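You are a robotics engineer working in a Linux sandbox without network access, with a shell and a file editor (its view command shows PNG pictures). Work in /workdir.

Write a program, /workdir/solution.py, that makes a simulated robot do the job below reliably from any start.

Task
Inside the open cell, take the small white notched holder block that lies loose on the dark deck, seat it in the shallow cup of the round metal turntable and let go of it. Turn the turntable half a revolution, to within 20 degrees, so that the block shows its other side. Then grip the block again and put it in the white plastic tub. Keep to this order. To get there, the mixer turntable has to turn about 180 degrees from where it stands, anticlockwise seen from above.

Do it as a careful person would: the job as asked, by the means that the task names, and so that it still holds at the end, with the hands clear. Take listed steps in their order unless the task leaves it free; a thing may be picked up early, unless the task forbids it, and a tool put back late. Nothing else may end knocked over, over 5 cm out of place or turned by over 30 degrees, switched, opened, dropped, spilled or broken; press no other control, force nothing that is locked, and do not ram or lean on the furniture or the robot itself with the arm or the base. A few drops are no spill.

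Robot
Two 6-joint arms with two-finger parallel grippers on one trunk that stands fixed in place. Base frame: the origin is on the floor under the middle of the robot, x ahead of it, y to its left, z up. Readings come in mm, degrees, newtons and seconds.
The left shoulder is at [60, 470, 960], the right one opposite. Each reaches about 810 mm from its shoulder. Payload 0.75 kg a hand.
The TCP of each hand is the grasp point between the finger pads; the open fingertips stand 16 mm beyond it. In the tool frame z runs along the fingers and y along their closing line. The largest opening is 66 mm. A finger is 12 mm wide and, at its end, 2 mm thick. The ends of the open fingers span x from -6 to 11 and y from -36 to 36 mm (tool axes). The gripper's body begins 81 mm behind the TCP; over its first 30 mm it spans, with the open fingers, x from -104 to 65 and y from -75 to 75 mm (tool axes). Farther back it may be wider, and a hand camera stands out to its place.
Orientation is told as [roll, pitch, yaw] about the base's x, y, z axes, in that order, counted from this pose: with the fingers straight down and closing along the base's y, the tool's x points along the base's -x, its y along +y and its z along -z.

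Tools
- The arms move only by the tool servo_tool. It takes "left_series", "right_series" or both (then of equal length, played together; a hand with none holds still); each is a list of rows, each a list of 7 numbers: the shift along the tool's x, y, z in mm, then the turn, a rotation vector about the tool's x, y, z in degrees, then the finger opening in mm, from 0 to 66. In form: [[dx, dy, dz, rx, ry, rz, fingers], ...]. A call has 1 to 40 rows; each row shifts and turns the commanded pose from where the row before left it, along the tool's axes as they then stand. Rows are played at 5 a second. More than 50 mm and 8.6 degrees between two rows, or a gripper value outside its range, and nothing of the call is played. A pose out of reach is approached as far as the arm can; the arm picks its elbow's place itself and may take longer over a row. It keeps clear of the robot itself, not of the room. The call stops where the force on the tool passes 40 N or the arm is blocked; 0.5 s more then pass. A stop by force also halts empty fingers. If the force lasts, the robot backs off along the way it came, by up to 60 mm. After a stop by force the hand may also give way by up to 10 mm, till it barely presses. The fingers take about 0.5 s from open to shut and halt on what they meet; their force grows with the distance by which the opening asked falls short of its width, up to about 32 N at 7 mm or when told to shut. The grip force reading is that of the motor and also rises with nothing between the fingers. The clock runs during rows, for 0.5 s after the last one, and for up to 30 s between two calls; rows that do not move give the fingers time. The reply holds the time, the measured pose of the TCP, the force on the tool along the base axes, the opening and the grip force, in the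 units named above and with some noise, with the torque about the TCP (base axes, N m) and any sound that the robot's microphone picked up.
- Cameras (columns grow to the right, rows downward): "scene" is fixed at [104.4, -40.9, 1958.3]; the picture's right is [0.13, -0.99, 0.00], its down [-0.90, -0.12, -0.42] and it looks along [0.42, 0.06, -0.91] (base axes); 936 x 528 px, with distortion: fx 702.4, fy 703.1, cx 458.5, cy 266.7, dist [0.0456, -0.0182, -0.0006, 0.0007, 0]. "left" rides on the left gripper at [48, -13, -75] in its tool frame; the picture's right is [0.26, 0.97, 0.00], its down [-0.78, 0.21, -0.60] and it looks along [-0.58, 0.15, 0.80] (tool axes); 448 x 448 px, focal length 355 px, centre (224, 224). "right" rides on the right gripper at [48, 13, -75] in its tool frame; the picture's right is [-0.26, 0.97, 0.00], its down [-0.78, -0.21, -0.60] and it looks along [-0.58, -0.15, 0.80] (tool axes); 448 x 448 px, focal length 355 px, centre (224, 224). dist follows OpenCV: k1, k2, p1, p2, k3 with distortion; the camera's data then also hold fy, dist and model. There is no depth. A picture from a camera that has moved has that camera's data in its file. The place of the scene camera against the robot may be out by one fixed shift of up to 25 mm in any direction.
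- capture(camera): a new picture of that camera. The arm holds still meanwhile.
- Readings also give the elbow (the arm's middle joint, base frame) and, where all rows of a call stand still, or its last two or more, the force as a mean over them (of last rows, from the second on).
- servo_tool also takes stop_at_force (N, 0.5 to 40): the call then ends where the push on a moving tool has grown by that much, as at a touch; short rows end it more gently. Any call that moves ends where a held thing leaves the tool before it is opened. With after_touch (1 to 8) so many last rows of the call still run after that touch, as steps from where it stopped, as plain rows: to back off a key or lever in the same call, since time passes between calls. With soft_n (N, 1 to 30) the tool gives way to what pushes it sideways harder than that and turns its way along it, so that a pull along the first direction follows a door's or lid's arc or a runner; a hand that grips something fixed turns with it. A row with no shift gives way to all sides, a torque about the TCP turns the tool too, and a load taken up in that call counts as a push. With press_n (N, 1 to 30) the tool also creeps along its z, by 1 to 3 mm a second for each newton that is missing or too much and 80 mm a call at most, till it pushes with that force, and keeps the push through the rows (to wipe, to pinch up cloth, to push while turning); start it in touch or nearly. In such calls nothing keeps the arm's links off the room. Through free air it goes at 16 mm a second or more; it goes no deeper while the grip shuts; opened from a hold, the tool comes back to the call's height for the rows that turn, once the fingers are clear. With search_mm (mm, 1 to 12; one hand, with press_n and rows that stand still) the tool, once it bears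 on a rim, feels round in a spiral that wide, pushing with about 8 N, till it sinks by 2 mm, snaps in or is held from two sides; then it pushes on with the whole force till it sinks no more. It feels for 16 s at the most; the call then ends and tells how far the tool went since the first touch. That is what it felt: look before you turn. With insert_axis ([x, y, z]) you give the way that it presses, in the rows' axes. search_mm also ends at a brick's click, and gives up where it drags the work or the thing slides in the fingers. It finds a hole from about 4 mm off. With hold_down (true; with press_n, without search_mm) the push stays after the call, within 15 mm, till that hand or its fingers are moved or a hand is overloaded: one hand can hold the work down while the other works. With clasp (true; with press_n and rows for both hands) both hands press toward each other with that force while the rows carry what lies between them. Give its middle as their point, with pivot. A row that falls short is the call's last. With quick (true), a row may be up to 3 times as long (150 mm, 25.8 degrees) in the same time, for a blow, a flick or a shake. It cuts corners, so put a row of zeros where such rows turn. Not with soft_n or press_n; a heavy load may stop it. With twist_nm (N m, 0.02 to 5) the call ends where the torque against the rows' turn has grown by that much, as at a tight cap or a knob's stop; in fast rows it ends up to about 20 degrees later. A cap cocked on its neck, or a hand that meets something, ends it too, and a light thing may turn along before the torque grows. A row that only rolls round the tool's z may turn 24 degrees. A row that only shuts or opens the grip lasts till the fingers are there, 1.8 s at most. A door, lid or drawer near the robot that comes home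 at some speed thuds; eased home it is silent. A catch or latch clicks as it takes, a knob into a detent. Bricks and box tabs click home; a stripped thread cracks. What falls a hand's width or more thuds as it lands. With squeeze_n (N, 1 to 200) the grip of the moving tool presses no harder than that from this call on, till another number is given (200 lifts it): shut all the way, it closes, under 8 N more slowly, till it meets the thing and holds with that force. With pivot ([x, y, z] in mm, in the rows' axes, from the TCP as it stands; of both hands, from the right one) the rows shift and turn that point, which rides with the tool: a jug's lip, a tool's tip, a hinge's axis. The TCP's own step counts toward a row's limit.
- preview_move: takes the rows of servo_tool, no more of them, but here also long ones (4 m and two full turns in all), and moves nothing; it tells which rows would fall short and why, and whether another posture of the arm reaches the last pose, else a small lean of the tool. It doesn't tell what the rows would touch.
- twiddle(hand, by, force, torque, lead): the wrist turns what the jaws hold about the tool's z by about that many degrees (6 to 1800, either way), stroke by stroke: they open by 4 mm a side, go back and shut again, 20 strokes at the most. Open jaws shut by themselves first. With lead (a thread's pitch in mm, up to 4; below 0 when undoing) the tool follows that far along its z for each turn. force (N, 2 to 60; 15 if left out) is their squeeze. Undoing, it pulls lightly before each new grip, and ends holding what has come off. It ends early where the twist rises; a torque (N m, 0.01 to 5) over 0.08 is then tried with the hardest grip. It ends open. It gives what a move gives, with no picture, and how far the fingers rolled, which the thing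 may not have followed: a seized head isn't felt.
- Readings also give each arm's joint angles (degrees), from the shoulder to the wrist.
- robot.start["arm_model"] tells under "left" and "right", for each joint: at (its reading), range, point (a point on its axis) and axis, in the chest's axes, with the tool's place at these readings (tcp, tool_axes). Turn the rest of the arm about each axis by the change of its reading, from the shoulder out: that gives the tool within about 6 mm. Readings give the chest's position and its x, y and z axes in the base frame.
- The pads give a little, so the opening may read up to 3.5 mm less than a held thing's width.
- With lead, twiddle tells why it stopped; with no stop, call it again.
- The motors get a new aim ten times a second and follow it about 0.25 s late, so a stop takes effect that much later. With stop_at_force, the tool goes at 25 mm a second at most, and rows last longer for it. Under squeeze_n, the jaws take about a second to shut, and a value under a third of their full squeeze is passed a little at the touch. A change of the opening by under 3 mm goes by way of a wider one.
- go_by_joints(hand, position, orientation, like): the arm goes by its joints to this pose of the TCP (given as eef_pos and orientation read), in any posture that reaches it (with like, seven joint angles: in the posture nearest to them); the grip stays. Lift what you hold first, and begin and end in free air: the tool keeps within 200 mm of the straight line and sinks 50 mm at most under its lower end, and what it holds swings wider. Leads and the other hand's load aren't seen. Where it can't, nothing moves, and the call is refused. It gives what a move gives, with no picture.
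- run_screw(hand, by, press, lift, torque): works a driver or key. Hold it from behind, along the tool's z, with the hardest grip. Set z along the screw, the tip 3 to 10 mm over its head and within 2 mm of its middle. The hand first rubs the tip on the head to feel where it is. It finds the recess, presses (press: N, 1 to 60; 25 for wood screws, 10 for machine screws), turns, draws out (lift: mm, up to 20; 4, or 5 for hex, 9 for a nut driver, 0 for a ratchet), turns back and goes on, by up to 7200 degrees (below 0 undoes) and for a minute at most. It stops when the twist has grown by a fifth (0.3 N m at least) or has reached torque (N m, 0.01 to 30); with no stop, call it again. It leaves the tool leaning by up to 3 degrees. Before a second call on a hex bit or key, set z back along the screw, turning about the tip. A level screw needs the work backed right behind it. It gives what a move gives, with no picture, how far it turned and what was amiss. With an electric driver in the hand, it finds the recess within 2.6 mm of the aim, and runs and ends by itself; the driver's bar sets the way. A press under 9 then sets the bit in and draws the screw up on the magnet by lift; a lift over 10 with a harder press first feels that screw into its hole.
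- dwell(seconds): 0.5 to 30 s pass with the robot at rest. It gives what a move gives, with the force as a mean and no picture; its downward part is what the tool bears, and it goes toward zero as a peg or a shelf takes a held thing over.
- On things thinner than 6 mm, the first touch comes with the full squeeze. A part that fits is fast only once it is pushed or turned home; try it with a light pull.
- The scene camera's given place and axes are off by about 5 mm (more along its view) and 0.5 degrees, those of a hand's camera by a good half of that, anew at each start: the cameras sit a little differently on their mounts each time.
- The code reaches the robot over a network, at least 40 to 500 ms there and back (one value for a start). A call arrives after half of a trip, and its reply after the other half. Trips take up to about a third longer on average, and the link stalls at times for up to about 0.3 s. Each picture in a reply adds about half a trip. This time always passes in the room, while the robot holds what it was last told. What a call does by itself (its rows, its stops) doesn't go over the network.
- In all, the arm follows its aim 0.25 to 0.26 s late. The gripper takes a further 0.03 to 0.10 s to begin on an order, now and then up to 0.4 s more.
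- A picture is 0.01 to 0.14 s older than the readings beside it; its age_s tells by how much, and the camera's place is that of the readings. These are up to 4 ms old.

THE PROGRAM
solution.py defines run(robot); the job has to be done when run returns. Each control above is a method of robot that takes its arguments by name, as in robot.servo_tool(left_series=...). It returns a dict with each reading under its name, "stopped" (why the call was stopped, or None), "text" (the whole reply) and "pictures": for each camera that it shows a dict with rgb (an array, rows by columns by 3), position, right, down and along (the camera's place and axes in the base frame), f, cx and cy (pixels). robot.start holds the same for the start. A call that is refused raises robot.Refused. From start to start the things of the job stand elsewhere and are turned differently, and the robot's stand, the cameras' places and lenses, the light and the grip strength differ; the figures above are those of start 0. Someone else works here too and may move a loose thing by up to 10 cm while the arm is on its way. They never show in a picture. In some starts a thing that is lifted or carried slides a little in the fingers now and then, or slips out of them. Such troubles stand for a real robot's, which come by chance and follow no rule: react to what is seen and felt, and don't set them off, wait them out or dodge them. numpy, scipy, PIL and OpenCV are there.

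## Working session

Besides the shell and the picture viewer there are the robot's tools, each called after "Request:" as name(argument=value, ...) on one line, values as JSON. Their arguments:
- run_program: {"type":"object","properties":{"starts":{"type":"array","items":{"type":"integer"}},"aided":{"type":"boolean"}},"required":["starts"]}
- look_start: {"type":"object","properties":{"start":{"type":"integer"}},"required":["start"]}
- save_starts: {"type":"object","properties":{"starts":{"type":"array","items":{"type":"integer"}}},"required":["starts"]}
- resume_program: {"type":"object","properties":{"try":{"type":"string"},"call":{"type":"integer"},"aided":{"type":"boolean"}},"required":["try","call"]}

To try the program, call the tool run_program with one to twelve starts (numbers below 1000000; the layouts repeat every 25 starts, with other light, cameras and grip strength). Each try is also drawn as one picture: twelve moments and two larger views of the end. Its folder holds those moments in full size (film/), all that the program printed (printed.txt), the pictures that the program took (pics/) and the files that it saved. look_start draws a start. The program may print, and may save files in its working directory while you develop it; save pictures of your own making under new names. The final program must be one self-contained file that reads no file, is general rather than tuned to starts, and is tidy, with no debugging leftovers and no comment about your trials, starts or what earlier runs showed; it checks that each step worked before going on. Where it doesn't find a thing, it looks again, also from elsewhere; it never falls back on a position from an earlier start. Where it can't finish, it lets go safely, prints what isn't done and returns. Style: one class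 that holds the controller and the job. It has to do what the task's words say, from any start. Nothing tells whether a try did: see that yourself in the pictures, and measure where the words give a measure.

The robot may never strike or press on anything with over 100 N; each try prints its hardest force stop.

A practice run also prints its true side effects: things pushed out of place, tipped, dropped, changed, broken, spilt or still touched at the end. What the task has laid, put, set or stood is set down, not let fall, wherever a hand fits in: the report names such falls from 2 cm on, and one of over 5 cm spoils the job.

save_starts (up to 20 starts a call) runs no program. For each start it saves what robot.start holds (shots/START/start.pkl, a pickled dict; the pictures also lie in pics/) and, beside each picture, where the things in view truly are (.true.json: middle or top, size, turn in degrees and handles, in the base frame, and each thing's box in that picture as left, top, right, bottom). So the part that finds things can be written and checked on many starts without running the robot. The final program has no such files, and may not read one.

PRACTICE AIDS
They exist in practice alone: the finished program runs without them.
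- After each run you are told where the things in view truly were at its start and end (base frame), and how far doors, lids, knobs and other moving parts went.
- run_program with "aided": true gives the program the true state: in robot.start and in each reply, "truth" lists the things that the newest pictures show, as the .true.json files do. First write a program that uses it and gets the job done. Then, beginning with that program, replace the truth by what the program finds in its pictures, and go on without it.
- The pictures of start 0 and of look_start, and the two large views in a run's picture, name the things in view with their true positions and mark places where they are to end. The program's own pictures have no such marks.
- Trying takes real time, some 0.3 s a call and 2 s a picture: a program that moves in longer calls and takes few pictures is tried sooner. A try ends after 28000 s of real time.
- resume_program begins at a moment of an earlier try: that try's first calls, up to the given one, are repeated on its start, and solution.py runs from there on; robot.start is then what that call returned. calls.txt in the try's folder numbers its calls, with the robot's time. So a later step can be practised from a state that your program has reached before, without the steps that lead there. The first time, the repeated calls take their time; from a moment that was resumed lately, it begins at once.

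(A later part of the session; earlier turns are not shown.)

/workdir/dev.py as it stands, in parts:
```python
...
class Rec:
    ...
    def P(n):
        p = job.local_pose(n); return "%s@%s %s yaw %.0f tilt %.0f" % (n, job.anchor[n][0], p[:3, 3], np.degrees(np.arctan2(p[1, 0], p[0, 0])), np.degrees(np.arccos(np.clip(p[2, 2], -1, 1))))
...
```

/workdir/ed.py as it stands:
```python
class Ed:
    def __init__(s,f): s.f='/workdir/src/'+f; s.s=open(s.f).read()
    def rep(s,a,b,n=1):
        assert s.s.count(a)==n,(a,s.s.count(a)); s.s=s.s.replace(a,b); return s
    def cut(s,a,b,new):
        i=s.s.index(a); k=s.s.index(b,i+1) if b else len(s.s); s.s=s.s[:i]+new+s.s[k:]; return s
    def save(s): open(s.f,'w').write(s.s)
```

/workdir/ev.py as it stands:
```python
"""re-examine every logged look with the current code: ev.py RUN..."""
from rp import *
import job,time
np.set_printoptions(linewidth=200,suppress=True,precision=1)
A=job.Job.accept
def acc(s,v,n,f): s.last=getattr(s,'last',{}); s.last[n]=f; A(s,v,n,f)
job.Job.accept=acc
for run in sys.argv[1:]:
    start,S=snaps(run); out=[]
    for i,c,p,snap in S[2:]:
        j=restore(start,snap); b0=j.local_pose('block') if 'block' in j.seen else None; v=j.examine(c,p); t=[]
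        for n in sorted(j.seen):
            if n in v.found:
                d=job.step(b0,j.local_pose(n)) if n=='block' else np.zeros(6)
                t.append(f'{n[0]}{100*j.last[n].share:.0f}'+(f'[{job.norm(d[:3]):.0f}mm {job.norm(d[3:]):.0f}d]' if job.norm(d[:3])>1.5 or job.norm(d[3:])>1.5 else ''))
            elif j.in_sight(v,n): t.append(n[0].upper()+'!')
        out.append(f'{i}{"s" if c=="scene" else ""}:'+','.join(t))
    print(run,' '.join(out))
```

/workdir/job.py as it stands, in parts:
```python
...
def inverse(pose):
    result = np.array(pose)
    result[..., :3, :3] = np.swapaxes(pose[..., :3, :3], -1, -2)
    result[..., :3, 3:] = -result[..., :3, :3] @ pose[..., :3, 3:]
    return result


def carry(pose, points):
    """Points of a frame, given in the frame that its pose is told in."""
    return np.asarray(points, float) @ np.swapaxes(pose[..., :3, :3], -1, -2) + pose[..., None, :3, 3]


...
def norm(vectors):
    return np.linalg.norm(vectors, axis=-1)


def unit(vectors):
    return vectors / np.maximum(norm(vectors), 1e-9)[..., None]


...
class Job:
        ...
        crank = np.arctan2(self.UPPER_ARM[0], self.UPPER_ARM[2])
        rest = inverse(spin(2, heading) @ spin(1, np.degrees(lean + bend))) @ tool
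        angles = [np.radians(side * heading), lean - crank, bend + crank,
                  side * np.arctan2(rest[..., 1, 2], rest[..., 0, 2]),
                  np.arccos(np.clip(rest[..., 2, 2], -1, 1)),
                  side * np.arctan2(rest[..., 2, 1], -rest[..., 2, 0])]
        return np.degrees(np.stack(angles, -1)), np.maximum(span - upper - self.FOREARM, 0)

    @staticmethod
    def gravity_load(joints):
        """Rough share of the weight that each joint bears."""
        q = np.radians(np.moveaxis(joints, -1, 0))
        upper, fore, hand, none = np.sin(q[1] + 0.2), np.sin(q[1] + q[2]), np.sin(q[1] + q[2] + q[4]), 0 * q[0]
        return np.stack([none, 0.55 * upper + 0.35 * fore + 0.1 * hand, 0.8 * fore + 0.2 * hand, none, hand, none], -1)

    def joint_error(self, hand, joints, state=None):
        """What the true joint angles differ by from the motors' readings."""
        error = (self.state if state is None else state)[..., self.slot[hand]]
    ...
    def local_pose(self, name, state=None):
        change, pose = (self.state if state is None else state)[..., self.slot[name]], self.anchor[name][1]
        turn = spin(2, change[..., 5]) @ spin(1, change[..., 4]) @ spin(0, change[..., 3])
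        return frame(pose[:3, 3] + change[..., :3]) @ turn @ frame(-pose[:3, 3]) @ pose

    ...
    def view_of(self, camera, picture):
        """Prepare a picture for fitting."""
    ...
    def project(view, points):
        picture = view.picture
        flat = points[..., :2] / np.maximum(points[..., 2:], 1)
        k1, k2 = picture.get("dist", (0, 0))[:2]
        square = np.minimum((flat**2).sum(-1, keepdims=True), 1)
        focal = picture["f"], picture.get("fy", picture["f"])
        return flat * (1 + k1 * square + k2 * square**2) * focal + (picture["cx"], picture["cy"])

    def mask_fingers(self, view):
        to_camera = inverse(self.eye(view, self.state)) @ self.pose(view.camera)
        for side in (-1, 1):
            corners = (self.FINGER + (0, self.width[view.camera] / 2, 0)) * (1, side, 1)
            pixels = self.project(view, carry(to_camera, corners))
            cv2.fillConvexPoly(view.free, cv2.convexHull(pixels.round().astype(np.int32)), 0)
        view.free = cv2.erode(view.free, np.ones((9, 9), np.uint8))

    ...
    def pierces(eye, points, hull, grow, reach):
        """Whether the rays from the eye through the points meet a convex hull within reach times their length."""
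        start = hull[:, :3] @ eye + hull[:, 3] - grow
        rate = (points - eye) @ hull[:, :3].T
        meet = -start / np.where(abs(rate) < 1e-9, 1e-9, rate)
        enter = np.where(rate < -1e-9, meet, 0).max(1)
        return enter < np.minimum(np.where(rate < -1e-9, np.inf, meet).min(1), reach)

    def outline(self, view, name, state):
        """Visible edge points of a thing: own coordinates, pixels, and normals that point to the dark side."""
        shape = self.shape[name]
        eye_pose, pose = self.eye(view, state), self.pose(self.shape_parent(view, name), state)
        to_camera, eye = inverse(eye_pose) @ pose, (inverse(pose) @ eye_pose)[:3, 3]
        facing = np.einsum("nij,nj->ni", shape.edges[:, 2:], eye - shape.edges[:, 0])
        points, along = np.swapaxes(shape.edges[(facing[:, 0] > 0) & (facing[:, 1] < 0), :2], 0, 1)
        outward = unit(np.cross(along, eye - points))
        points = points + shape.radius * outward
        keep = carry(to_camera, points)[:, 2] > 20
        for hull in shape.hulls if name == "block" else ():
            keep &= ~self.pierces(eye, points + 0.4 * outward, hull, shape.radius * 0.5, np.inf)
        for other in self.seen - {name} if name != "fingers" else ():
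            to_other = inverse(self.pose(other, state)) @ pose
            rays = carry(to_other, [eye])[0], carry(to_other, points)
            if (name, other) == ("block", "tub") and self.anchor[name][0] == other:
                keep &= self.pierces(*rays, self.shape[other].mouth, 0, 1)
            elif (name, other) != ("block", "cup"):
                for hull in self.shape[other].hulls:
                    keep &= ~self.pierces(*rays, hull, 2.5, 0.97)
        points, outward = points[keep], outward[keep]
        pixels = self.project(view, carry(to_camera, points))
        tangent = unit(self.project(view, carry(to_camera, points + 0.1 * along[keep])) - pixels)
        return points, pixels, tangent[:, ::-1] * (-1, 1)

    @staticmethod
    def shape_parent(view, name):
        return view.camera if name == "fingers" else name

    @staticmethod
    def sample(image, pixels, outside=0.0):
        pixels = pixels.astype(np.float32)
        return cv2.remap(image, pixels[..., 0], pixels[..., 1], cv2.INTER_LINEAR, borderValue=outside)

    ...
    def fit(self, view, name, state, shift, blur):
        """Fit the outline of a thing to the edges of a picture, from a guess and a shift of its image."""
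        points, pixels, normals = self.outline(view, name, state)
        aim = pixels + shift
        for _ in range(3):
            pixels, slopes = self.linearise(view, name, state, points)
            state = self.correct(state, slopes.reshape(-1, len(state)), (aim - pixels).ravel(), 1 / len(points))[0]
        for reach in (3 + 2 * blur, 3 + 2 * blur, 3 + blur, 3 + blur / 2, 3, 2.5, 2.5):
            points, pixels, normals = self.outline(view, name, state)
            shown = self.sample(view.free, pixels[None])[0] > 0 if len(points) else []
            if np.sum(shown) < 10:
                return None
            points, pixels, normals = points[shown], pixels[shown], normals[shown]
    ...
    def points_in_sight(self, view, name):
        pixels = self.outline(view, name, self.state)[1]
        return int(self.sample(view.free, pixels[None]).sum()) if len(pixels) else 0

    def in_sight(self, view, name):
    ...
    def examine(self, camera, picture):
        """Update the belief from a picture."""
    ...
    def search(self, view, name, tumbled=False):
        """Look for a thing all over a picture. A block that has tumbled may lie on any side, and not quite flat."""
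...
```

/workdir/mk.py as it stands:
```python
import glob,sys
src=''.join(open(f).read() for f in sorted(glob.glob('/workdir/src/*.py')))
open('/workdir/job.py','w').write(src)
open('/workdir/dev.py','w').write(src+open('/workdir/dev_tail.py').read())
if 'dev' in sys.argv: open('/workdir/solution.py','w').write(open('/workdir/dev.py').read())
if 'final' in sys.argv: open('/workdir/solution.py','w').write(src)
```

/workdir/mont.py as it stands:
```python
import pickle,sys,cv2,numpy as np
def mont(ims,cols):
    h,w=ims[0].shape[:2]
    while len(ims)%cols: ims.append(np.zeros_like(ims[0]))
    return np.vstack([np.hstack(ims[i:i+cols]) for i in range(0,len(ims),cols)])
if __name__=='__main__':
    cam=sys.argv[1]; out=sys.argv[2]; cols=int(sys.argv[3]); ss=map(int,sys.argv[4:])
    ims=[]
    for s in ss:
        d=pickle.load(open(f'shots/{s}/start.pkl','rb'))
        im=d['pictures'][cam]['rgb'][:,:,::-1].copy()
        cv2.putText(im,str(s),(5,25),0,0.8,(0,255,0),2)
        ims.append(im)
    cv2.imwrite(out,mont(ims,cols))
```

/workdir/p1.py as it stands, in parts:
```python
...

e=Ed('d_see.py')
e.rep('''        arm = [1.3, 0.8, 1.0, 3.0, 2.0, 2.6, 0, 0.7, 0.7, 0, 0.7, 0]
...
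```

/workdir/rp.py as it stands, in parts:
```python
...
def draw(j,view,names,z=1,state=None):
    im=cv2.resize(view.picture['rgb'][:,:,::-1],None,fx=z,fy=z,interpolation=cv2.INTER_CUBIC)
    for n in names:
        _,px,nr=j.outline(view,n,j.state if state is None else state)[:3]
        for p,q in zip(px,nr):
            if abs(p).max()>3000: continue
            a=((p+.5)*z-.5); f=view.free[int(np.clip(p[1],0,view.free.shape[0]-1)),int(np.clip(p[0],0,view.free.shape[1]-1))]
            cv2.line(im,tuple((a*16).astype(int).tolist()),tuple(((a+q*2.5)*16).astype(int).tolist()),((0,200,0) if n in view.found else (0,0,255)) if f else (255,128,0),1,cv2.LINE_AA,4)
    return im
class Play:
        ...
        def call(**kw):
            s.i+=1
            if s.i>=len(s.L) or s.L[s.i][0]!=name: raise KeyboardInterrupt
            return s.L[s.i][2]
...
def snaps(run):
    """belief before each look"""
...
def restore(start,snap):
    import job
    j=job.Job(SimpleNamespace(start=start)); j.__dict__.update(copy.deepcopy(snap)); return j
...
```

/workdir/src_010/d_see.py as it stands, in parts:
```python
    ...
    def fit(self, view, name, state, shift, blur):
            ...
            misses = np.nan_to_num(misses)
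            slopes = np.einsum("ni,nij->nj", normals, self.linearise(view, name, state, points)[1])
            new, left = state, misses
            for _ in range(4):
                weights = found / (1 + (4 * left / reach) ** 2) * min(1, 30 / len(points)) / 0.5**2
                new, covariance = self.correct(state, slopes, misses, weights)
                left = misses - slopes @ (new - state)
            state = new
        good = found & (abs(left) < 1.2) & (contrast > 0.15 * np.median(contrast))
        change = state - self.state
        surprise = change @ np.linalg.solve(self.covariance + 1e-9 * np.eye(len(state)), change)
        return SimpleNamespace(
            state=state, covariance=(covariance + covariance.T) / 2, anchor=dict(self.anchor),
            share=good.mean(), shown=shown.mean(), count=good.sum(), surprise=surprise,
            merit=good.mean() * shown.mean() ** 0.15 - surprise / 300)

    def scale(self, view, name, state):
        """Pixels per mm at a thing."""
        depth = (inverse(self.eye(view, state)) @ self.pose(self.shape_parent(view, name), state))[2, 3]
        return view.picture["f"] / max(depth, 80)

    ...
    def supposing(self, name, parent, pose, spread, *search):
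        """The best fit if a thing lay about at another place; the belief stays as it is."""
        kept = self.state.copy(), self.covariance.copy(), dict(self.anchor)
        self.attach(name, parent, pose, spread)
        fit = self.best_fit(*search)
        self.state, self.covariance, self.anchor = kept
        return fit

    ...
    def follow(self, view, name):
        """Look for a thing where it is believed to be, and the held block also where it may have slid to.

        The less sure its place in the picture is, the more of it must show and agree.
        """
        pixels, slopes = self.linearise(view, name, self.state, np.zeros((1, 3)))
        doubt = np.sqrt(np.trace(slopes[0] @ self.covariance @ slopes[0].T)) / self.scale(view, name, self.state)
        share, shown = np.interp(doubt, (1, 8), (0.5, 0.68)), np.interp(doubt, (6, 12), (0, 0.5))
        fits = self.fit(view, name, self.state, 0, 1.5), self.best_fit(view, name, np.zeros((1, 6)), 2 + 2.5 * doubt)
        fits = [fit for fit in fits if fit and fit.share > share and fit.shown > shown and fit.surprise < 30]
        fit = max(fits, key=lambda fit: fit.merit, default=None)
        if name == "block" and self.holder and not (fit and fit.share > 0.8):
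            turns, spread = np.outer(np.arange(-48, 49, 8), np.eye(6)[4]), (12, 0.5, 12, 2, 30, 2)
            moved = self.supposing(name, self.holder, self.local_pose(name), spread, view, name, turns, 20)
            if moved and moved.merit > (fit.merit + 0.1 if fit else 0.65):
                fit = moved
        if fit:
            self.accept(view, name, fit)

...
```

View /tmp/a.png

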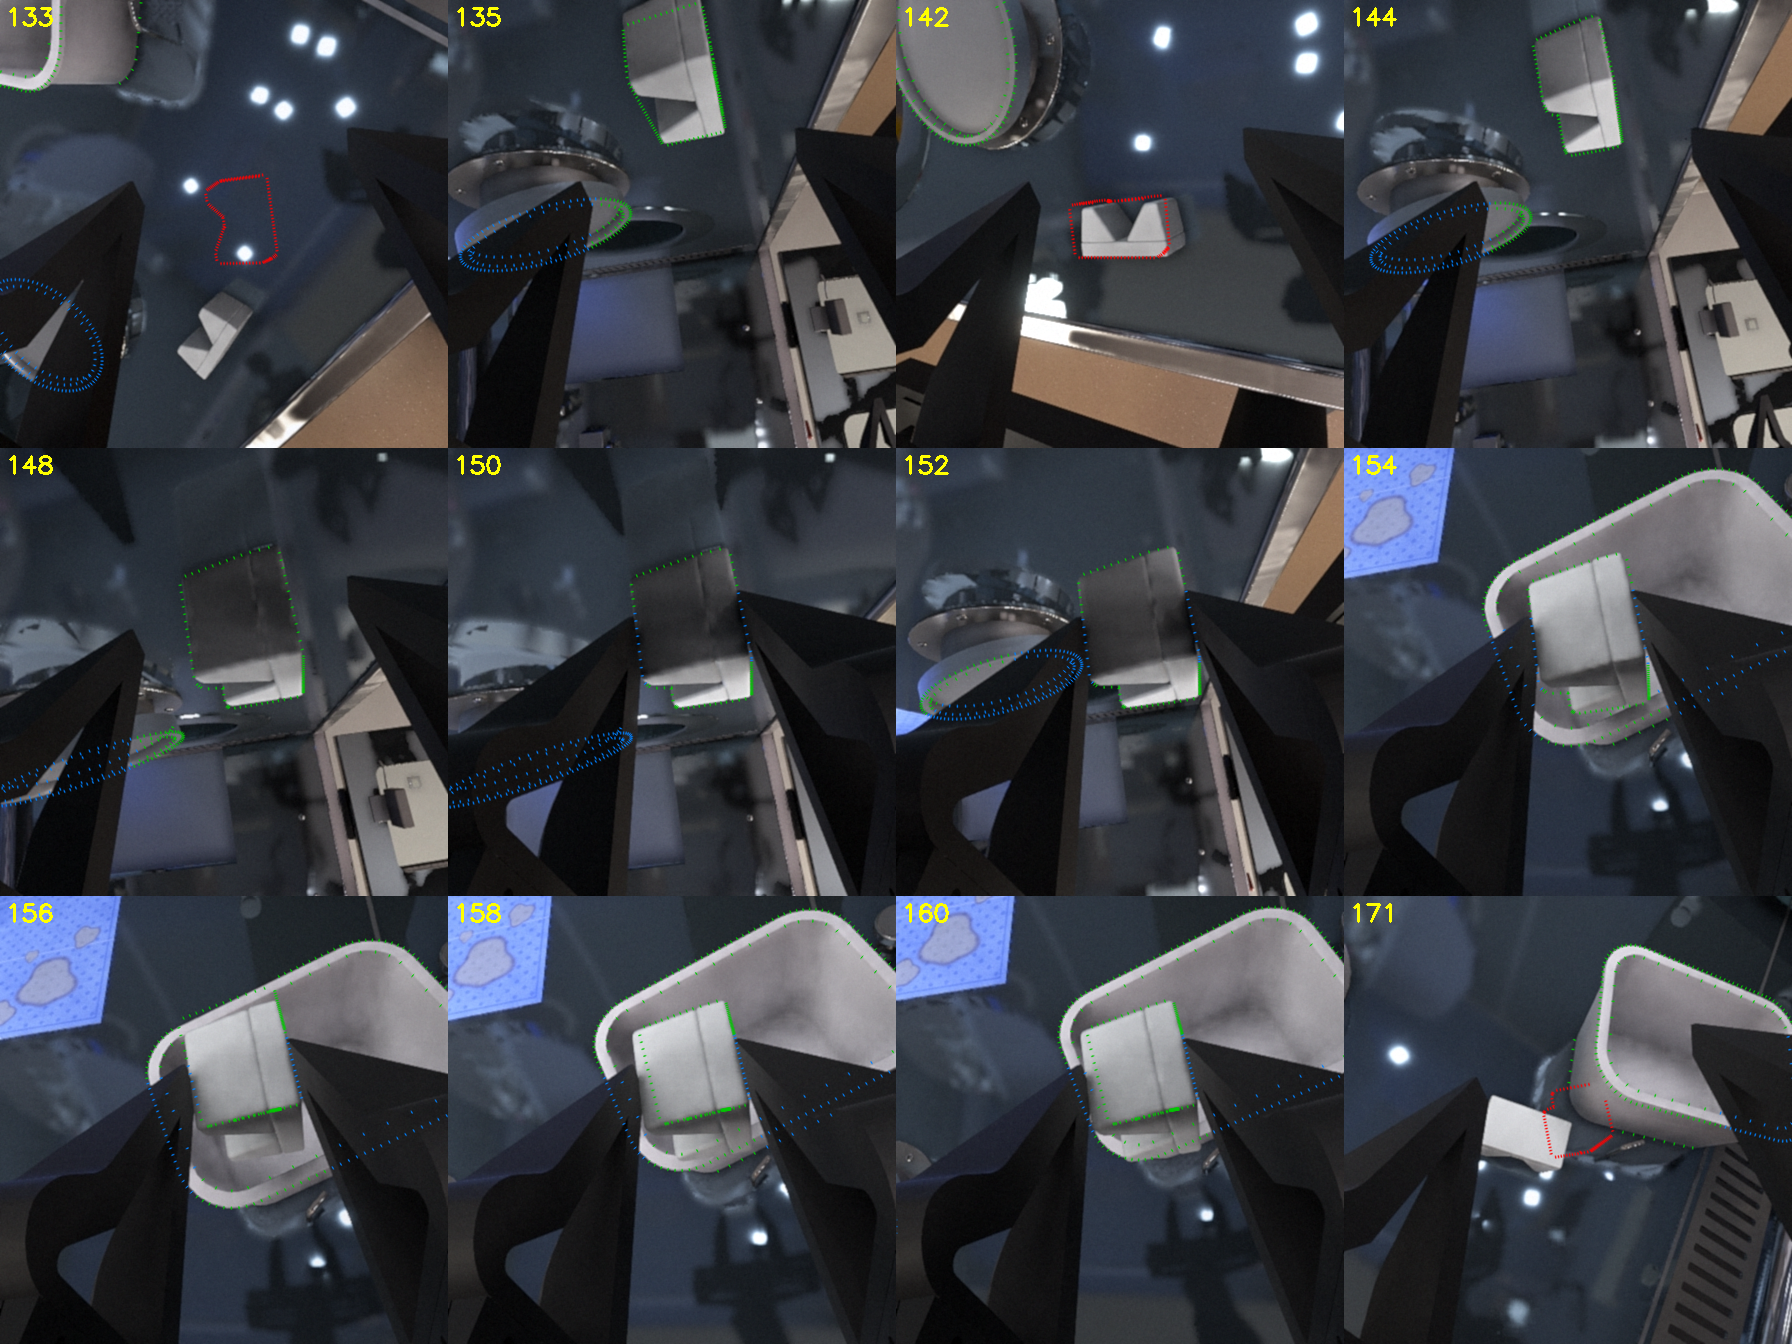

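```bash
cd /workdir; python3 - <<'E'
from ed import Ed
e=Ed('d_see.py')
e.cut('    def outline(self, view, name, state):','    @staticmethod\n    def shape_parent','''    def outline(self, view, name, state):
        """Points spread evenly along a thing's outline in a picture.

        Gives their own coordinates, their pixels, normals that point to the dark side, and which of them show.
        """
        shape = self.shape[name]
        eye_pose, pose = self.eye(view, state), self.pose(self.shape_parent(view, name), state)
        to_camera, eye = inverse(eye_pose) @ pose, (inverse(pose) @ eye_pose)[:3, 3]
        points, along = shape.edges[:, 0], shape.edges[:, 1]
        facing = np.einsum("nij,nj->ni", shape.edges[:, 2:], eye - points)
        outward = np.cross(along, unit(eye - points))
        keep = (facing[:, 0] > 0) & (facing[:, 1] < 0) & (carry(to_camera, points)[:, 2] > 20)
        keep &= 1.2 * norm(outward) > 0.618 * np.arange(len(points)) % 1  # fewer points on a foreshortened edge
        outward = unit(outward)
        points = points + shape.radius * outward
        for hull in shape.hulls if name == "block" else ():
            keep[keep] = ~self.pierces(eye, (points + 0.4 * outward)[keep], hull, shape.radius * 0.5, np.inf)
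        points, along = points[keep], along[keep]
        pixels = self.project(view, carry(to_camera, points))
        tangent = unit(self.project(view, carry(to_camera, points + 0.1 * along)) - pixels)
        shown = self.sample(view.free, pixels[None])[0] > 0 if len(points) else np.zeros(0, bool)
        for other in self.seen - {name} if name != "fingers" else ():
            to_other = inverse(self.pose(other, state)) @ pose
            rays = carry(to_other, [eye])[0], carry(to_other, points)
            if (name, other) == ("block", "tub") and self.anchor[name][0] == other:
                shown &= self.pierces(*rays, self.shape[other].mouth, 0, 1)
            elif (name, other) != ("block", "cup"):
                for hull in self.shape[other].hulls:
                    shown &= ~self.pierces(*rays, hull, 2.5, 0.97)
        return points, pixels, tangent[:, ::-1] * (-1, 1), shown

''')
e.rep('''        points, pixels, normals = self.outline(view, name, state)
        aim = pixels + shift
''','''        points, pixels = self.outline(view, name, state)[:2]
        aim = pixels + shift
''')
e.rep('''            points, pixels, normals = self.outline(view, name, state)
            shown = self.sample(view.free, pixels[None])[0] > 0 if len(points) else []
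            if np.sum(shown) < 10:''','''            points, pixels, normals, shown = self.outline(view, name, state)
            if shown.sum() < 10:''')
e.rep('''        points, pixels, normals = self.outline(view, name, state)
        if len(points) < 10:''','''        points, pixels, normals = self.outline(view, name, state)[:3]
        if len(points) < 10:''')
e.rep('''        pixels = self.outline(view, name, self.state)[1]
        return int(self.sample(view.free, pixels[None]).sum()) if len(pixels) else 0
''','''        return self.outline(view, name, self.state)[3].sum()
''')
e.save()
E
python3 mk.py >/dev/null
cat > ts.py <<'E'
"""tumbled search details: ts.py RUN call..."""
from rp import *
import job,time
np.set_printoptions(linewidth=200,suppress=True,precision=1)
start,S=snaps(sys.argv[1]); ims=[]
for i,c,p,snap in S:
    if str(i) in sys.argv[2:]:
        j=restore(start,snap); j.seen.discard('block'); j.holder=None; v=j.examine(c,p); sup=j.supposing
        def s2(name,parent,pose,*a):
            f=sup(name,parent,pose,*a)
            if f:
                an=j.anchor; j.anchor=f.anchor; P=j.local_pose('block',f.state); j.anchor=an
                print('   ',parent,pose[2,:3].round(),'share %.2f shown %.2f n %d sur %.0f merit %.2f'%(f.share,f.shown,f.count,f.surprise,f.merit),P[:3,3],P[2,:3])
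            return f
        j.supposing=s2; t=time.process_time(); r=j.search(v,'block',True); print(i,r,'%.0fs'%(time.process_time()-t))
        im=draw(j,v,sorted(j.seen)); im=cv2.resize(im,(448,448)); cv2.putText(im,str(i),(5,25),0,0.8,(0,255,255),2); ims.append(im)
cv2.imwrite('/tmp/a.png',mont(ims,min(4,len(ims))))
E
python3 ts.py 010_start13 133 135 142 144 146 171; grep -n "search\|missed \['" runs/010_start13/log.txt | tail -8 | cut -c1-200
```

```text
    base [0. 0. 1.] share 0.69 shown 1.00 n 75 sur 4 merit 0.68 [454.1  62.7 911.6] [ 0.1 -0.   1. ]
    base [-1.  0. -0.] share 0.68 shown 1.00 n 69 sur 3 merit 0.67 [454.7  47.3 925.2] [-1.  -0.  -0.2]
    base [0. 1. 0.] share 0.99 shown 1.00 n 86 sur 1 merit 0.99 [453.8  53.1 917. ] [-0.  1. -0.]
133 True 25s
    base [0. 0. 1.] share 0.68 shown 0.96 n 69 sur 6 merit 0.66 [455.9  63.3 911.1] [0.1 0.  1. ]
    cup [-1.  0. -0.] share 0.71 shown 0.66 n 49 sur 9 merit 0.64 [-52.9 -55.   22.9] [-1.   0.1 -0.2]
    base [-1.  0. -0.] share 0.80 shown 1.00 n 88 sur 6 merit 0.78 [360.5 639.3 931.7] [-1.  -0.  -0.1]
    cup [0. 1. 0.] share 0.70 shown 0.45 n 28 sur 3 merit 0.61 [-36.4 -14.1  12.8] [ 0.  1. -0.]
    base [0. 1. 0.] share 0.94 shown 0.86 n 67 sur 1 merit 0.92 [455.3  49.2 918. ] [-0.  1. -0.]
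    cup [ 0.  0. -1.] share 0.73 shown 0.49 n 24 sur 8 merit 0.63 [-42.7 -21.6  17.9] [-0.1  0.2 -1. ]
    base [ 0.  0. -1.] share 0.63 shown 1.00 n 44 sur 8 merit 0.60 [337.8 827.7 916.6] [-0.1 -0.  -1. ]
135 True 38s
    base [-1.  0. -0.] share 0.63 shown 1.00 n 50 sur 4 merit 0.62 [457.3  45.8 928.7] [-1.  -0.2 -0.1]
    base [0. 1. 0.] share 0.97 shown 1.00 n 84 sur 1 merit 0.96 [455.9  53.8 916.8] [0. 1. 0.]
142 True 13s
    cup [0. 0. 1.] share 0.71 shown 0.59 n 29 sur 18 merit 0.59 [-50.6 -45.3  23.3] [-0.2 -0.1  1. ]
    base [0. 0. 1.] share 0.76 shown 1.00 n 72 sur 2 merit 0.75 [454.8  65.4 913.1] [-0.1  0.   1. ]
    base [-1.  0. -0.] share 0.75 shown 1.00 n 90 sur 6 merit 0.73 [363.3 632.2 932. ] [-1.  -0.  -0.1]
    cup [0. 1. 0.] share 0.76 shown 0.53 n 31 sur 5 merit 0.67 [-44.9 -42.1  18.4] [-0.1  1.   0.1]
    base [0. 1. 0.] share 0.93 shown 1.00 n 68 sur 2 merit 0.92 [455.2  49.  919.3] [-0.1  1.  -0. ]
    cup [ 0.  0. -1.] share 0.69 shown 0.59 n 27 sur 8 merit 0.61 [-44.5 -24.2  17.5] [-0.1  0.2 -1. ]
    base [ 0.  0. -1.] share 0.66 shown 1.00 n 42 sur 7 merit 0.63 [342.  801.4 918.1] [ 0. -0. -1.]
144 True 37s
    cup [0. 0. 1.] share 0.76 shown 0.55 n 32 sur 3 merit 0.69 [-27.9  15.7  15.3] [-0.1  0.1  1. ]
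    base [0. 0. 1.] share 0.66 shown 1.00 n 43 sur 6 merit 0.64 [337.2 850.5 916.8] [ 0. -0.  1.]
    base [-1.  0. -0.] share 0.78 shown 1.00 n 94 sur 8 merit 0.76 [364.9 621.9 933.2] [-1.  -0.  -0.2]
    cup [0. 1. 0.] share 0.70 shown 0.58 n 31 sur 8 merit 0.62 [-57.1 -42.4  13. ] [-0.1  1.   0.2]
    cup [ 0.  0. -1.] share 0.65 shown 0.63 n 32 sur 16 merit 0.56 [-49.3  -7.5   7.6] [-0.   0.2 -1. ]
    base [ 0.  0. -1.] share 0.81 shown 1.00 n 55 sur 30 merit 0.71 [451.6 111.5 906.7] [-0.3 -0.1 -0.9]
146 True 40s
    base [0. 0. 1.] share 0.79 shown 0.83 n 68 sur 20 merit 0.70 [592.  -48.7 918.1] [ 0.1 -0.4  0.9]
    tub [-1.  0. -0.] share 0.75 shown 0.40 n 24 sur 0 merit 0.65 [29.2 25.7 32.7] [-1.  -0.  -0.1]
    base [ 0.  0. -1.] share 0.90 shown 0.66 n 57 sur 1 merit 0.85 [588.3 -47.4 914.6] [ 0. -0. -1.]
    tub [ 0.  0. -1.] share 0.77 shown 0.48 n 33 sur 6 merit 0.67 [12.7 12.7 20.1] [ 0.1 -0.2 -1. ]
171 True 22s
30:   42 #10   search block (True,) block 1.00/0.9/0 block@base [474.  156.5 915.9] yaw 67 tilt 1 2s
215:  366 #133   look right | tub 0.90/0.2/2 |  missed ['block']
216:  366 #133   search block (True,) block 0.70/1.0/5 block@base [454.1  61.3 910.6] yaw 93 tilt 178 17s
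229:  407 #139   look right | cup 0.76/0.3/2 |  missed ['block']
235:  416 #142   look right | cup 0.86/0.5/14 |  missed ['block']
236:  416 #142   search block (True,) block 0.90/1.0/1 block@base [456.1  53.3 917.9] yaw 93 tilt 89 11s
282:  491 #171   look right | tub 0.86/0.7/8 |  missed ['block']
283:  491 #171   search block (True,) block 0.71/1.0/0 block@tub [28.9 25.5 32.4] yaw -76 tilt 97 12s
```

```bash
cd /workdir; python3 - <<'E'
from ed import Ed
e=Ed('d_see.py')
e.rep('''            turns, spread = np.outer(np.arange(-48, 49, 8), np.eye(6)[4]), (12, 0.5, 12, 2, 30, 2)
            moved = self.supposing(name, self.holder, self.local_pose(name), spread, view, name, turns, 20)
            if moved and moved.merit > (fit.merit + 0.1 if fit else 0.65):
                fit = moved
''','''            turns, spread = np.outer(np.arange(-24, 25, 4), np.eye(6)[4]), (5, 0.3, 5, 1, 12, 1)
            moved = self.supposing(name, self.holder, self.local_pose(name), spread, view, name, turns, 10)
            if moved and moved.merit > max(0.68, fit.merit + 0.1 if fit else 0):
                fit = moved
''')
e.rep('''        good = found & (abs(left) < 1.2) &''','''        good = found & (abs(left) < max(1.2, 0.4 * self.scale(view, name, state))) &''')
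e.save()
E
python3 mk.py >/dev/null
(python3 ev.py 010_start11 010_start13 010_start15 010_start16 010_start18 > /tmp/e1.txt &  python3 ev.py 010_start19 010_start20 010_start21 010_start22 010_start24 > /tmp/e2.txt; wait); cat /tmp/e1.txt /tmp/e2.txt
```

```text
010_start11 2:c81 4:t96 6:b89 9:B! 11:B! 13:B!,c75,t77 15:B! 17:b89 19:b86 21:b91 23:b95[1mm 2d] 25:b95 28:b93,c77 30:b95,c74 32:b91,c65 38:b93[2mm 1d],c80 42:b83[2mm 0d],c89 44:b100,c89 46:b94,c74 53:b65[2mm 4d],c95,T! 56:B!,c90 58:B!,c86 60:c69 67:b93[2mm 3d],c94 69:b92,c95 72:b81,c71 74:b90,c69 76:b92,c77 78:b89,c85 80:b96,c72 83:b94 85:b94 91:b95[2mm 0d],c83 96:c82,t97 98:b100[4mm 0d],c94 100:b81 102:b85 104:b91 106:b89 108:b89 111:b82,t93 113:b100,t90 118:B!,t92 120s:b89[13mm 4d],c95,t97
010_start13 2:c82 4:t98 6:b100[3mm 0d],c93 8:B! 10:B! 12:b100[2mm 0d],c92 14:b100,c93 16:b100 18:b83 20:b95 22:b95[1mm 2d] 24:b94 26:b71,c89 28:b100,c90 30:b100,c89 32:b100,c88 38:b97[2mm 0d],c84 42:b98,c91 44:b94,c68 46:c68 53:b88[1mm 4d],c94,t93 56:b100,C! 58:b58,c72 60:b64,c61 67:b74,c94,t89 69:b75,c92,t79 72:b98,c73 74:b93,c71 76:b96,c80 78:b96,c81 80:b92,c74 83:b96 85:b84 91:b100[2mm 0d],c92 93:b99 95:b86 97:b99 99:b96 101:b93 103:b83 105:b94 111:b100 116:t91 118:b100[2mm 0d] 120:b90[3mm 0d] 122:b90 124:b89 126:b93[2mm 1d] 128:b89 133:B!,t92 135:b68[3mm 2d],c85 137:b52[2mm 1d],c76 139:B!,c68 142:B!,c87 144:b84[2mm 1d],c84 146:b76,c74 148:b58,c57 150:b80 152:b71,c61 154:b64,t91 156:b60,t89 158:b65,t87 160:b75,t83 162:b53,t85 165:B!,t70 166:b67,t61 171:B!,t86
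010_start15 2:c87 4:t98 6:b95,c98 8:b99 10:b85 12:b90 14:b94 16:b86 18:b84,c75 20:b84,c78 26:b98,c90 30:b74,c78 32:B!,c79 34:B!,c77 41:b88,c92,t69 44:b76,c79 46:b88,c81 48:c77 55:b71[2mm 3d],c91,t79 57:b75,c92,t57 59:B!,c70 61:b72[2mm 0d],c87 63:b88,c75 65:b74,c73 67:b80,C! 69:b89[1mm 3d],c78 71:b88,c80 76:B!,c85,t83 78:B! 80:B!,c96 81s:c96,t97 83:b100,c96 85:b81,c94,t90 87:b74,c98,t90 89:b78,c98,t75 91:b79,t82 93:b88[3mm 1d],c100,t92 95:b89[3mm 3d],t95 97:b95,t88 102:b87[9mm 2d],t100
010_start16 2:b99[6mm 0d],c89 4:t99 6:b95,c95 8:b93,c95 10:b92 12:b93 14:b94 16:b92,c100 18:b75,c74 20:b75,c80 26:b99,c91 30:b71[2mm 0d],c77 32:b92,c78 34:b100,c79 41:b97,c94 44:b82,c79 46:b87,c78 48:c79 55:b86,c93 57:b89,c91 59:b100,c80 61:b92,c84 63:b86,c78 65:b89,c79 67:b88,c91 69:b93,c100,t81 71:t95 76:b100[8mm 3d],c97,t87
010_start18 2:b95[4mm 0d],c81 4:t95 6:b96,c96 8:b100 10:b90 12:b78 14:b93[0mm 2d] 16:b96,c100 19:b94,c75 21:b96,c65 27:b95,c80 31:b73,C!,t71 33:b79,c72,t57 35:b81,c81 37:b81,c77 45:b99,c78 48:b80[2mm 0d],c68 50:b74,c74 52:b75,c76 60:b80[1mm 3d],c76 62:b100,c76 64:b90,c87 66:b83,c84 68:b92,c77 70:b93,c73 72:b90,c81 75:b80 77:b90 83:b98[1mm 2d],t93 88:b100[6mm 1d],t95 90:b93[3mm 0d],c76,t91 92:b83 94:b80 96:b83 98:b98[1mm 5d] 100:b98 102:b86,c78,t97 104:c67,t100 109:b94[4mm 1d],c79,t100
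010_start19 2:c77,t98 4:c97,t95 6:b100,c100 8:b83 10:b86 12:b95 14:b94[2mm 1d] 16:b96 18:b87,c88 20:b87,c89 26:b94[3mm 1d],c81,t98 29:b91[2mm 0d],c75 31:b93,c96 33:b80,c87 35:b62,c90 42:b98,c80,t100 46:b82,c86 48:b79,c67 50:b78,c63 57:b80[1mm 2d],c90,t91 59:b77,c92,t91 62:b99,c72,t100 64:b92,c74 66:b87,c81 68:b88,c83 70:b90,c76,t100 72:b84,t92 74:b79,t83 79:B!,t98 81s:b72[17mm 7d],c95,t95
010_start20 2:b99[3mm 0d],c84 4:t99 6:b100,c93 9:b93 11:b93 13:b94 15:b96 17:b92 20:b98,c72 22:b94,c83 28:b97,c83 32:b78,c85 34:b79,c72 36:b82,c68 43:b87,c95,t62 46:b93,c80 48:b88,c74 50:b100,c68 57:b84[0mm 2d],c97,t53 59:b86,c96 62:b93,c79 64:b93,c68 66:b95,c77 68:b89,c65 70:b77,c84 73:b94 75:b94 77:b96 79:b96 81:b96 83:b96 89:b100,t91 94:b100[3mm 0d],c86,t95 96:b100,c100,t100 98:b95,c58 100:b100,c61 102:b97,c60 104:b88,c63 106:b96,c75 108:b95,c56 110:b96,t81 112:t64 117:b89[6mm 1d],t89
010_start21 2:b98[8mm 1d],c83,t86 4:c93,t99 6:b96[2mm 0d],c86 8:b96,c86 10:b91,c84 12:b92[2mm 0d],c93 14:b98,c83 16:b84,c75 18:b78[2mm 4d],c70 20:b66,c93 22:b61,C! 24:b68,c57 26:b77[7mm 12d],c65 28:B!,c78 30:b70,c71 33:b83[7mm 9d],c71 34:b83,c69 36:b85[7mm 6d] 38:b80[8mm 6d] 40:b87[7mm 6d],c75 42:b78[7mm 6d],c77 48:b96[12mm 7d],c79,t100 51:b65,c100 53:b62,c100 55:b100,c100 57:b100,c95 65:b99[1mm 4d],c80,t98 68:b84,C! 71:b91,c84,t87 74:b79,C! 76:b84,c95 78:b91,c86 86:b92[0mm 2d],c81,t100 88:b93,c79,t98 90:b93,c77 92:b91,c77 94:b93,c77 96:b90,c75 98:b92,c88 100:b91,c92,t98 102:t87 104:t91 109:b97[4mm 5d],c84,t98
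010_start22 2:b100,c82 4:t96 6:b100,c83 9:b92 11:B! 14:B!,c91 16:b97,c80 18:b88,c97 20:b90 22:b92 24:b94,c95 26:b79,c72 28:b74,c73 34:b97,c83 38:b79,C! 41:b62,C! 44:b70,C! 46:b87,C! 48:b100,C! 55:b74[3mm 2d],C!,t83 58:b74[3mm 1d],c76 60:b72,c79 62:c81 69:b84[2mm 1d],c92 71:b85,c91 73:b71,c69 75:b68,c69 77:b81,C! 79:b79[0mm 2d],c79 81:b79[5mm 18d],c76 83:b82[4mm 6d],t91 85:b72,t90 90:t95 92s:B!,c95,t94
010_start24 2:c82 4:t97 6:b98,c91 8:b99,c97 10:b94,c100 12:b92 14:b91 16:b93,c97 19:b91,c75 21:b89,c65 27:b97,c79 31:b86,c85 33:b81,c70 35:b100,c65 42:b88,c95,t80 45:b89,c84 47:B!,c75 49:b81,c69 56:b81[1mm 2d],c95,t73 58:b83,c97,t80 61:b97,c78 63:b86,c76 65:b92,c67 67:b89[1mm 5d],c68 69:b86,c73 72:b92,t100 74:b100 79:t98 81s:b64[2mm 3d],c94,t99
```

```bash
cd /workdir; cat > mp.py <<'E'
"""overlays from several runs: mp.py out.png RUN:call,call ..."""
from rp import *
ims=[]
for a in sys.argv[2:]:
    run,cs=a.split(':'); start,S=snaps(run)
    for i,c,p,snap in S:
        if str(i) in cs.split(','):
            j=restore(start,snap); v=j.examine(c,p); im=draw(j,v,sorted(j.seen)); im=cv2.resize(im,(448,448))
            cv2.putText(im,f'{run[4:]} {i}',(5,25),0,0.7,(0,255,255),2); ims.append(im)
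cv2.imwrite(sys.argv[1],mont(ims,min(4,len(ims))))
E
sed -i 's/_,px,nr=j.outline(view,n,j.state if state is None else state)\[:3\]/_,px,nr,sh=j.outline(view,n,j.state if state is None else state)/; s/for p,q in zip(px,nr):/for p,q,f in zip(px,nr,sh):/; s/; f=view.free\[int.*$//' rp.py
python3 mp.py /tmp/a.png 010_start11:9,11,13,56 010_start15:32,34,59,78 010_start22:38,41,55,81; sed -n 8,45p runs/010_start11/log.txt | cut -c1-180
```

```text
    0 #0 LOCATE cup
   25 #1   drive l 22 q [30. 25. 60. 15. 74. 71.] dq [ 0.1  0.4 -0.  -0.2 -0.2  0.2] d [ 0.9 -1.  -3.3] at [ 515.  154. 1058.] F [12. -7.  6.] w 66.0
   25 #2   look left | cup 0.82/1.0/2 fingers 0.83/0.9/0 |  missed []
   25 #2 LOCATE tub
   30 #3   drive l 22 q [ 49.  27.  60.  26.  40. 103.] dq [-0.1 -0.3  0.5 -0.  -0.1 -0.1] d [-0.1  1.7 -1.4] at [ 446.  -56. 1110.] F [ 4. -5.  2.] w 66.0
   30 #4   look left | tub 0.96/1.0/1 |  missed []
   30 #4 DELIVER cup
   30 #4   grip 66 66.0 None
   30 #4 LOCATE block False
   36 #5   drive l 22 q [ 15.  13.  77.   4.  82. 122.] dq [ 0.1  0.   0.7 -0.1 -0.4  0.1] d [-1.   0.2 -3.9] at [ 495.  340. 1044.] F [-1.  1. -5.] w 66.0
   36 #6   look left | block 0.88/1.0/1 | block@base [461.7 406.3 915.5] yaw 29 tilt 0 missed []
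   36 #6   plan_transfer ('left', 'cup', array([0., 0., 1.]), '') cost 2.7 [ -46  100  -10    0   35  100  100   26  -23    0    0 -100  100] 2s
   36 #6 PICK ('left', 'cup', 3)
   36 #6   grip 66 66.0 None
   36 #6   plan_transfer ('left', 'cup', array([0., 0., 1.]), '') cost 2.7 [ -46  100  -10    0   35  100  100   26  -23    0    0 -100  100] 0s
   49 #8   drive l 22 q [  14.    3.   99.   -4.   74. -136.] dq [-0.1  0.4 -0.1 -0.1 -0.4  0. ] d [ 2.2  0.5 -1.7] at [436. 392. 995.] F [ 9. -2.  0.] w 66.0
   49 #9   look left |  |  missed ['block']
   49 #9 RECOVER the block is not where it was
   49 #9   grip 66 66.0 None
   49 #9 LOCATE block True
   52 #10   drive l 22 q [   5.   -0.   94.   -9.   69. -133.] dq [-0.1  0.1 -0.2 -0.1  0.  -0. ] d [1.  1.  0.8] at [ 476.  467. 1051.] F [ 2.  0. -1.] w 66.0
   52 #11   look left |  |  missed ['block']
   52 #11   search block (True,) block 0.79/1.0/4 block@base [476.3 486.1 926. ] yaw -40 tilt 96 12s
   52 #11   plan_transfer ('left', 'cup', array([0., 0., 1.]), '') cost 14.2 [ -31   83   51    1   54 -100  -82  -48  -56   67  -53  -86  -68] 2s
   52 #11   plan_transfer ('left', 'cup', array([0., 0., 1.]), 'lying') cost 4.0 [-100  -32   55    0   59   63   36   19  -55    0   -1  -93  -89] 1s
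   52 #11   plan_transfer ('right', 'cup', array([0., 0., 1.]), 'lying') cost 414.5 [ -18  -11   34    0 -100   29   18  -72   30   68   72  -92  -63] 1s
   52 #11 PICK ('left', 'cup', 14)
   52 #11   grip 66 66.0 None
   52 #11   plan_transfer ('left', 'cup', array([0., 0., 1.]), '') cost 14.2 [ -31   83   51    1   54 -100  -82  -48  -56   67  -53  -86  -68] 1s
   74 #12   drive l 22 q [-16.   3.  98.  30.  71. -84.] dq [-0.   0.4 -0.1 -0.2  0.3 -0.3] d [-0.3  0.5 -2.2] at [ 473.  490. 1024.] F [9. 2. 2.] w 66.0
   74 #13   look left | cup 0.76/0.8/0 tub 0.77/0.2/2 |  missed ['block']
   74 #13 RECOVER the block is not where it was
   74 #13   grip 66 66.0 None
   74 #13 LOCATE block True
   79 #14   drive l 22 q [-6.  0. 91.  7. 95. -6.] dq [ 0.   0.  -0.  -0.2  0.   0.1] d [-0.1  0.5  0.1] at [ 400.  480. 1054.] F [-1. -0. -3.] w 66.0
   79 #15   look left |  |  missed ['block']
   79 #15   search block (True,) block 0.91/1.0/1 block@base [467.8 482.8 916. ] yaw 31 tilt 2 18s
   79 #15   plan_transfer ('left', 'cup', array([0., 0., 1.]), '') cost 3.0 [-52  27 -13   0  23 100   7  49 -32   0   0 -74 -71] 2s
```

View /tmp/a.png

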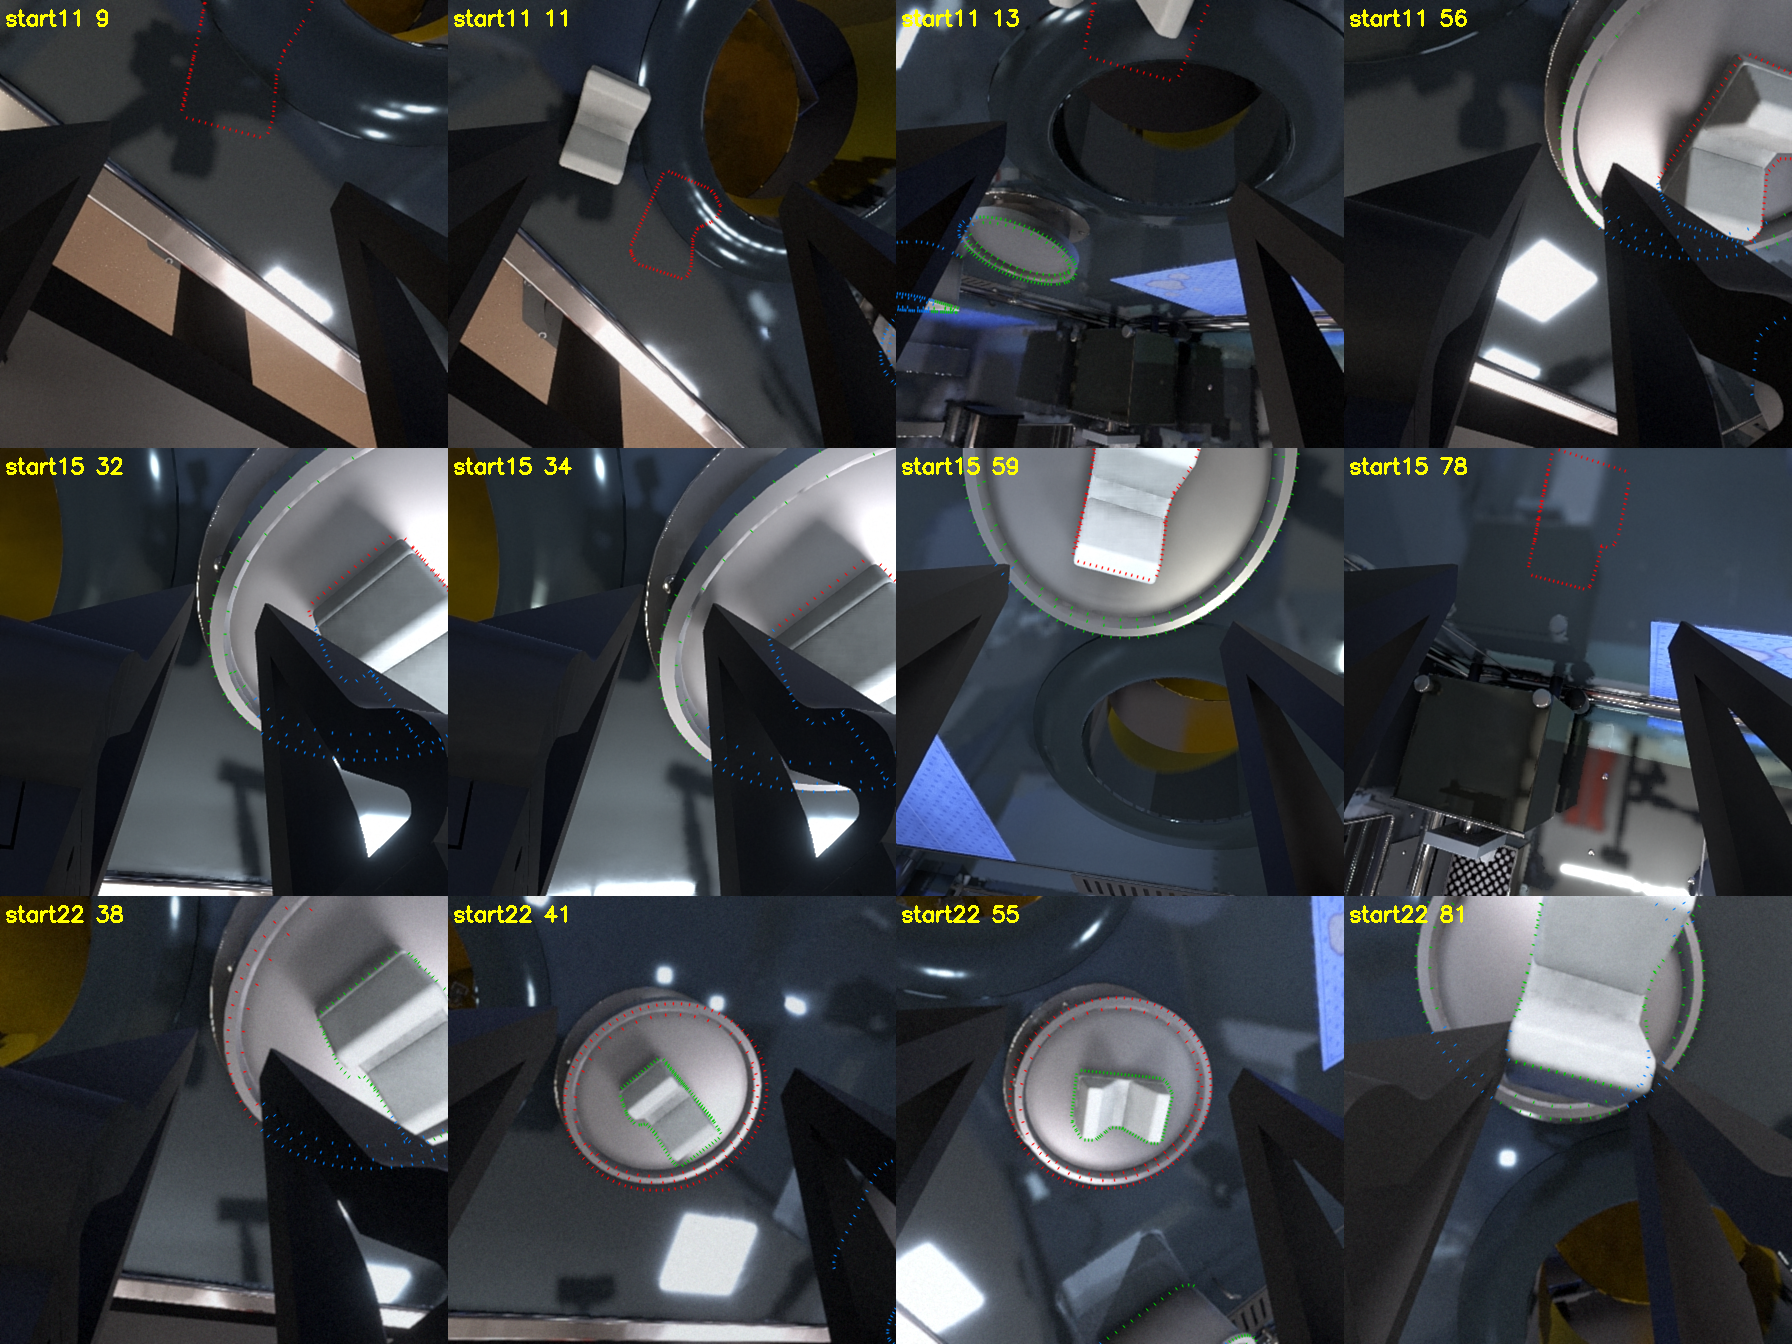

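```bash
cd /workdir; cat > hb.py <<'E'
"""held block: belief before (left) and after (right): hb.py RUN:call,..."""
from rp import *
ims=[]
for a in sys.argv[1:]:
    run,cs=a.split(':'); start,S=snaps(run)
    for i,c,p,snap in S:
        if str(i) in cs.split(','):
            j=restore(start,snap); v=j.view_of(c,p); j.mask_fingers(v); im=draw(j,v,['block']); cv2.putText(im,f'{run[4:]} {i}',(5,25),0,0.7,(0,255,255),2); ims.append(im)
            j=restore(start,snap); v=j.examine(c,p); ims.append(draw(j,v,['block']))
cv2.imwrite('/tmp/a.png',mont(ims,min(4,len(ims))))
E
python3 hb.py 010_start22:79,81,83 010_start21:16,18,20; grep -n "#7[79]\|#8[0-5]" runs/010_start22/log.txt | cut -c1-190
```

```text
135:  238 #77   look left | block 0.70/0.8/8 | block@cup [ 1.7 -0.3 16.5] yaw 63 tilt 0 missed ['cup']
137:  240 #79   look left | block 0.77/0.6/0 cup 0.79/0.3/4 | block@left [19.3 -0.1 26.5] yaw -179 tilt 143 missed []
138:  245 #80   drive l 7 q [ 8. 32. 56. 33. 92. 68.] dq [-0.1  0.3 -0.  -0.2  0.2  0.1] d [ 0.1  0.9 -3.1] at [ 546.  289. 1028.] F [ 7. -0. -1.] w 34.0
139:  245 #80 PUT ('left', 'tub', 23)
140:  245 #81   look left | block 0.66/0.6/2 cup 0.78/0.6/2 | block@left [19.4 -0.1 26.3] yaw -179 tilt 143 missed []
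141:  245 #81   plan_put ('left', 'tub', array([0., 0., 1.]), '') cost 19.2 [-23 -20   4  35  57 -48   1] 0s
142:  254 #82   drive l 16 q [ 52.  32.  51.   9.  54. -13.] dq [-0.2 -0.1  0.4  0.3  0.2 -0.4] d [-0.2  1.5 -1.5] at [ 441.  -48. 1072.] F [-5.  6. -5.] w 33.9
143:  254 #83   look left | block 0.85/0.6/0 tub 0.91/0.3/1 | block@left [23.2 -0.3 28.9] yaw -179 tilt 145 missed []
144:  254 #83   plan_put ('left', 'tub', array([0., 0., 1.]), '') cost 17.9 [-23 -19   5  37  60 -56  -2] 0s
145:  259 #84   drive l 7 q [ 52.  39.  52.  10.  45. -16.] dq [ 0.2 -0.  -0.2 -0.2  0.1  0.6] d [-0.8 -1.   1.7] at [ 454.  -74. 1008.] F [-1.  2. -2.] w 33.9
146:  259 #85   look left | block 0.81/0.5/3 tub 0.90/0.1/2 | block@left [23.  -0.3 28.9] yaw -179 tilt 144 missed []
```

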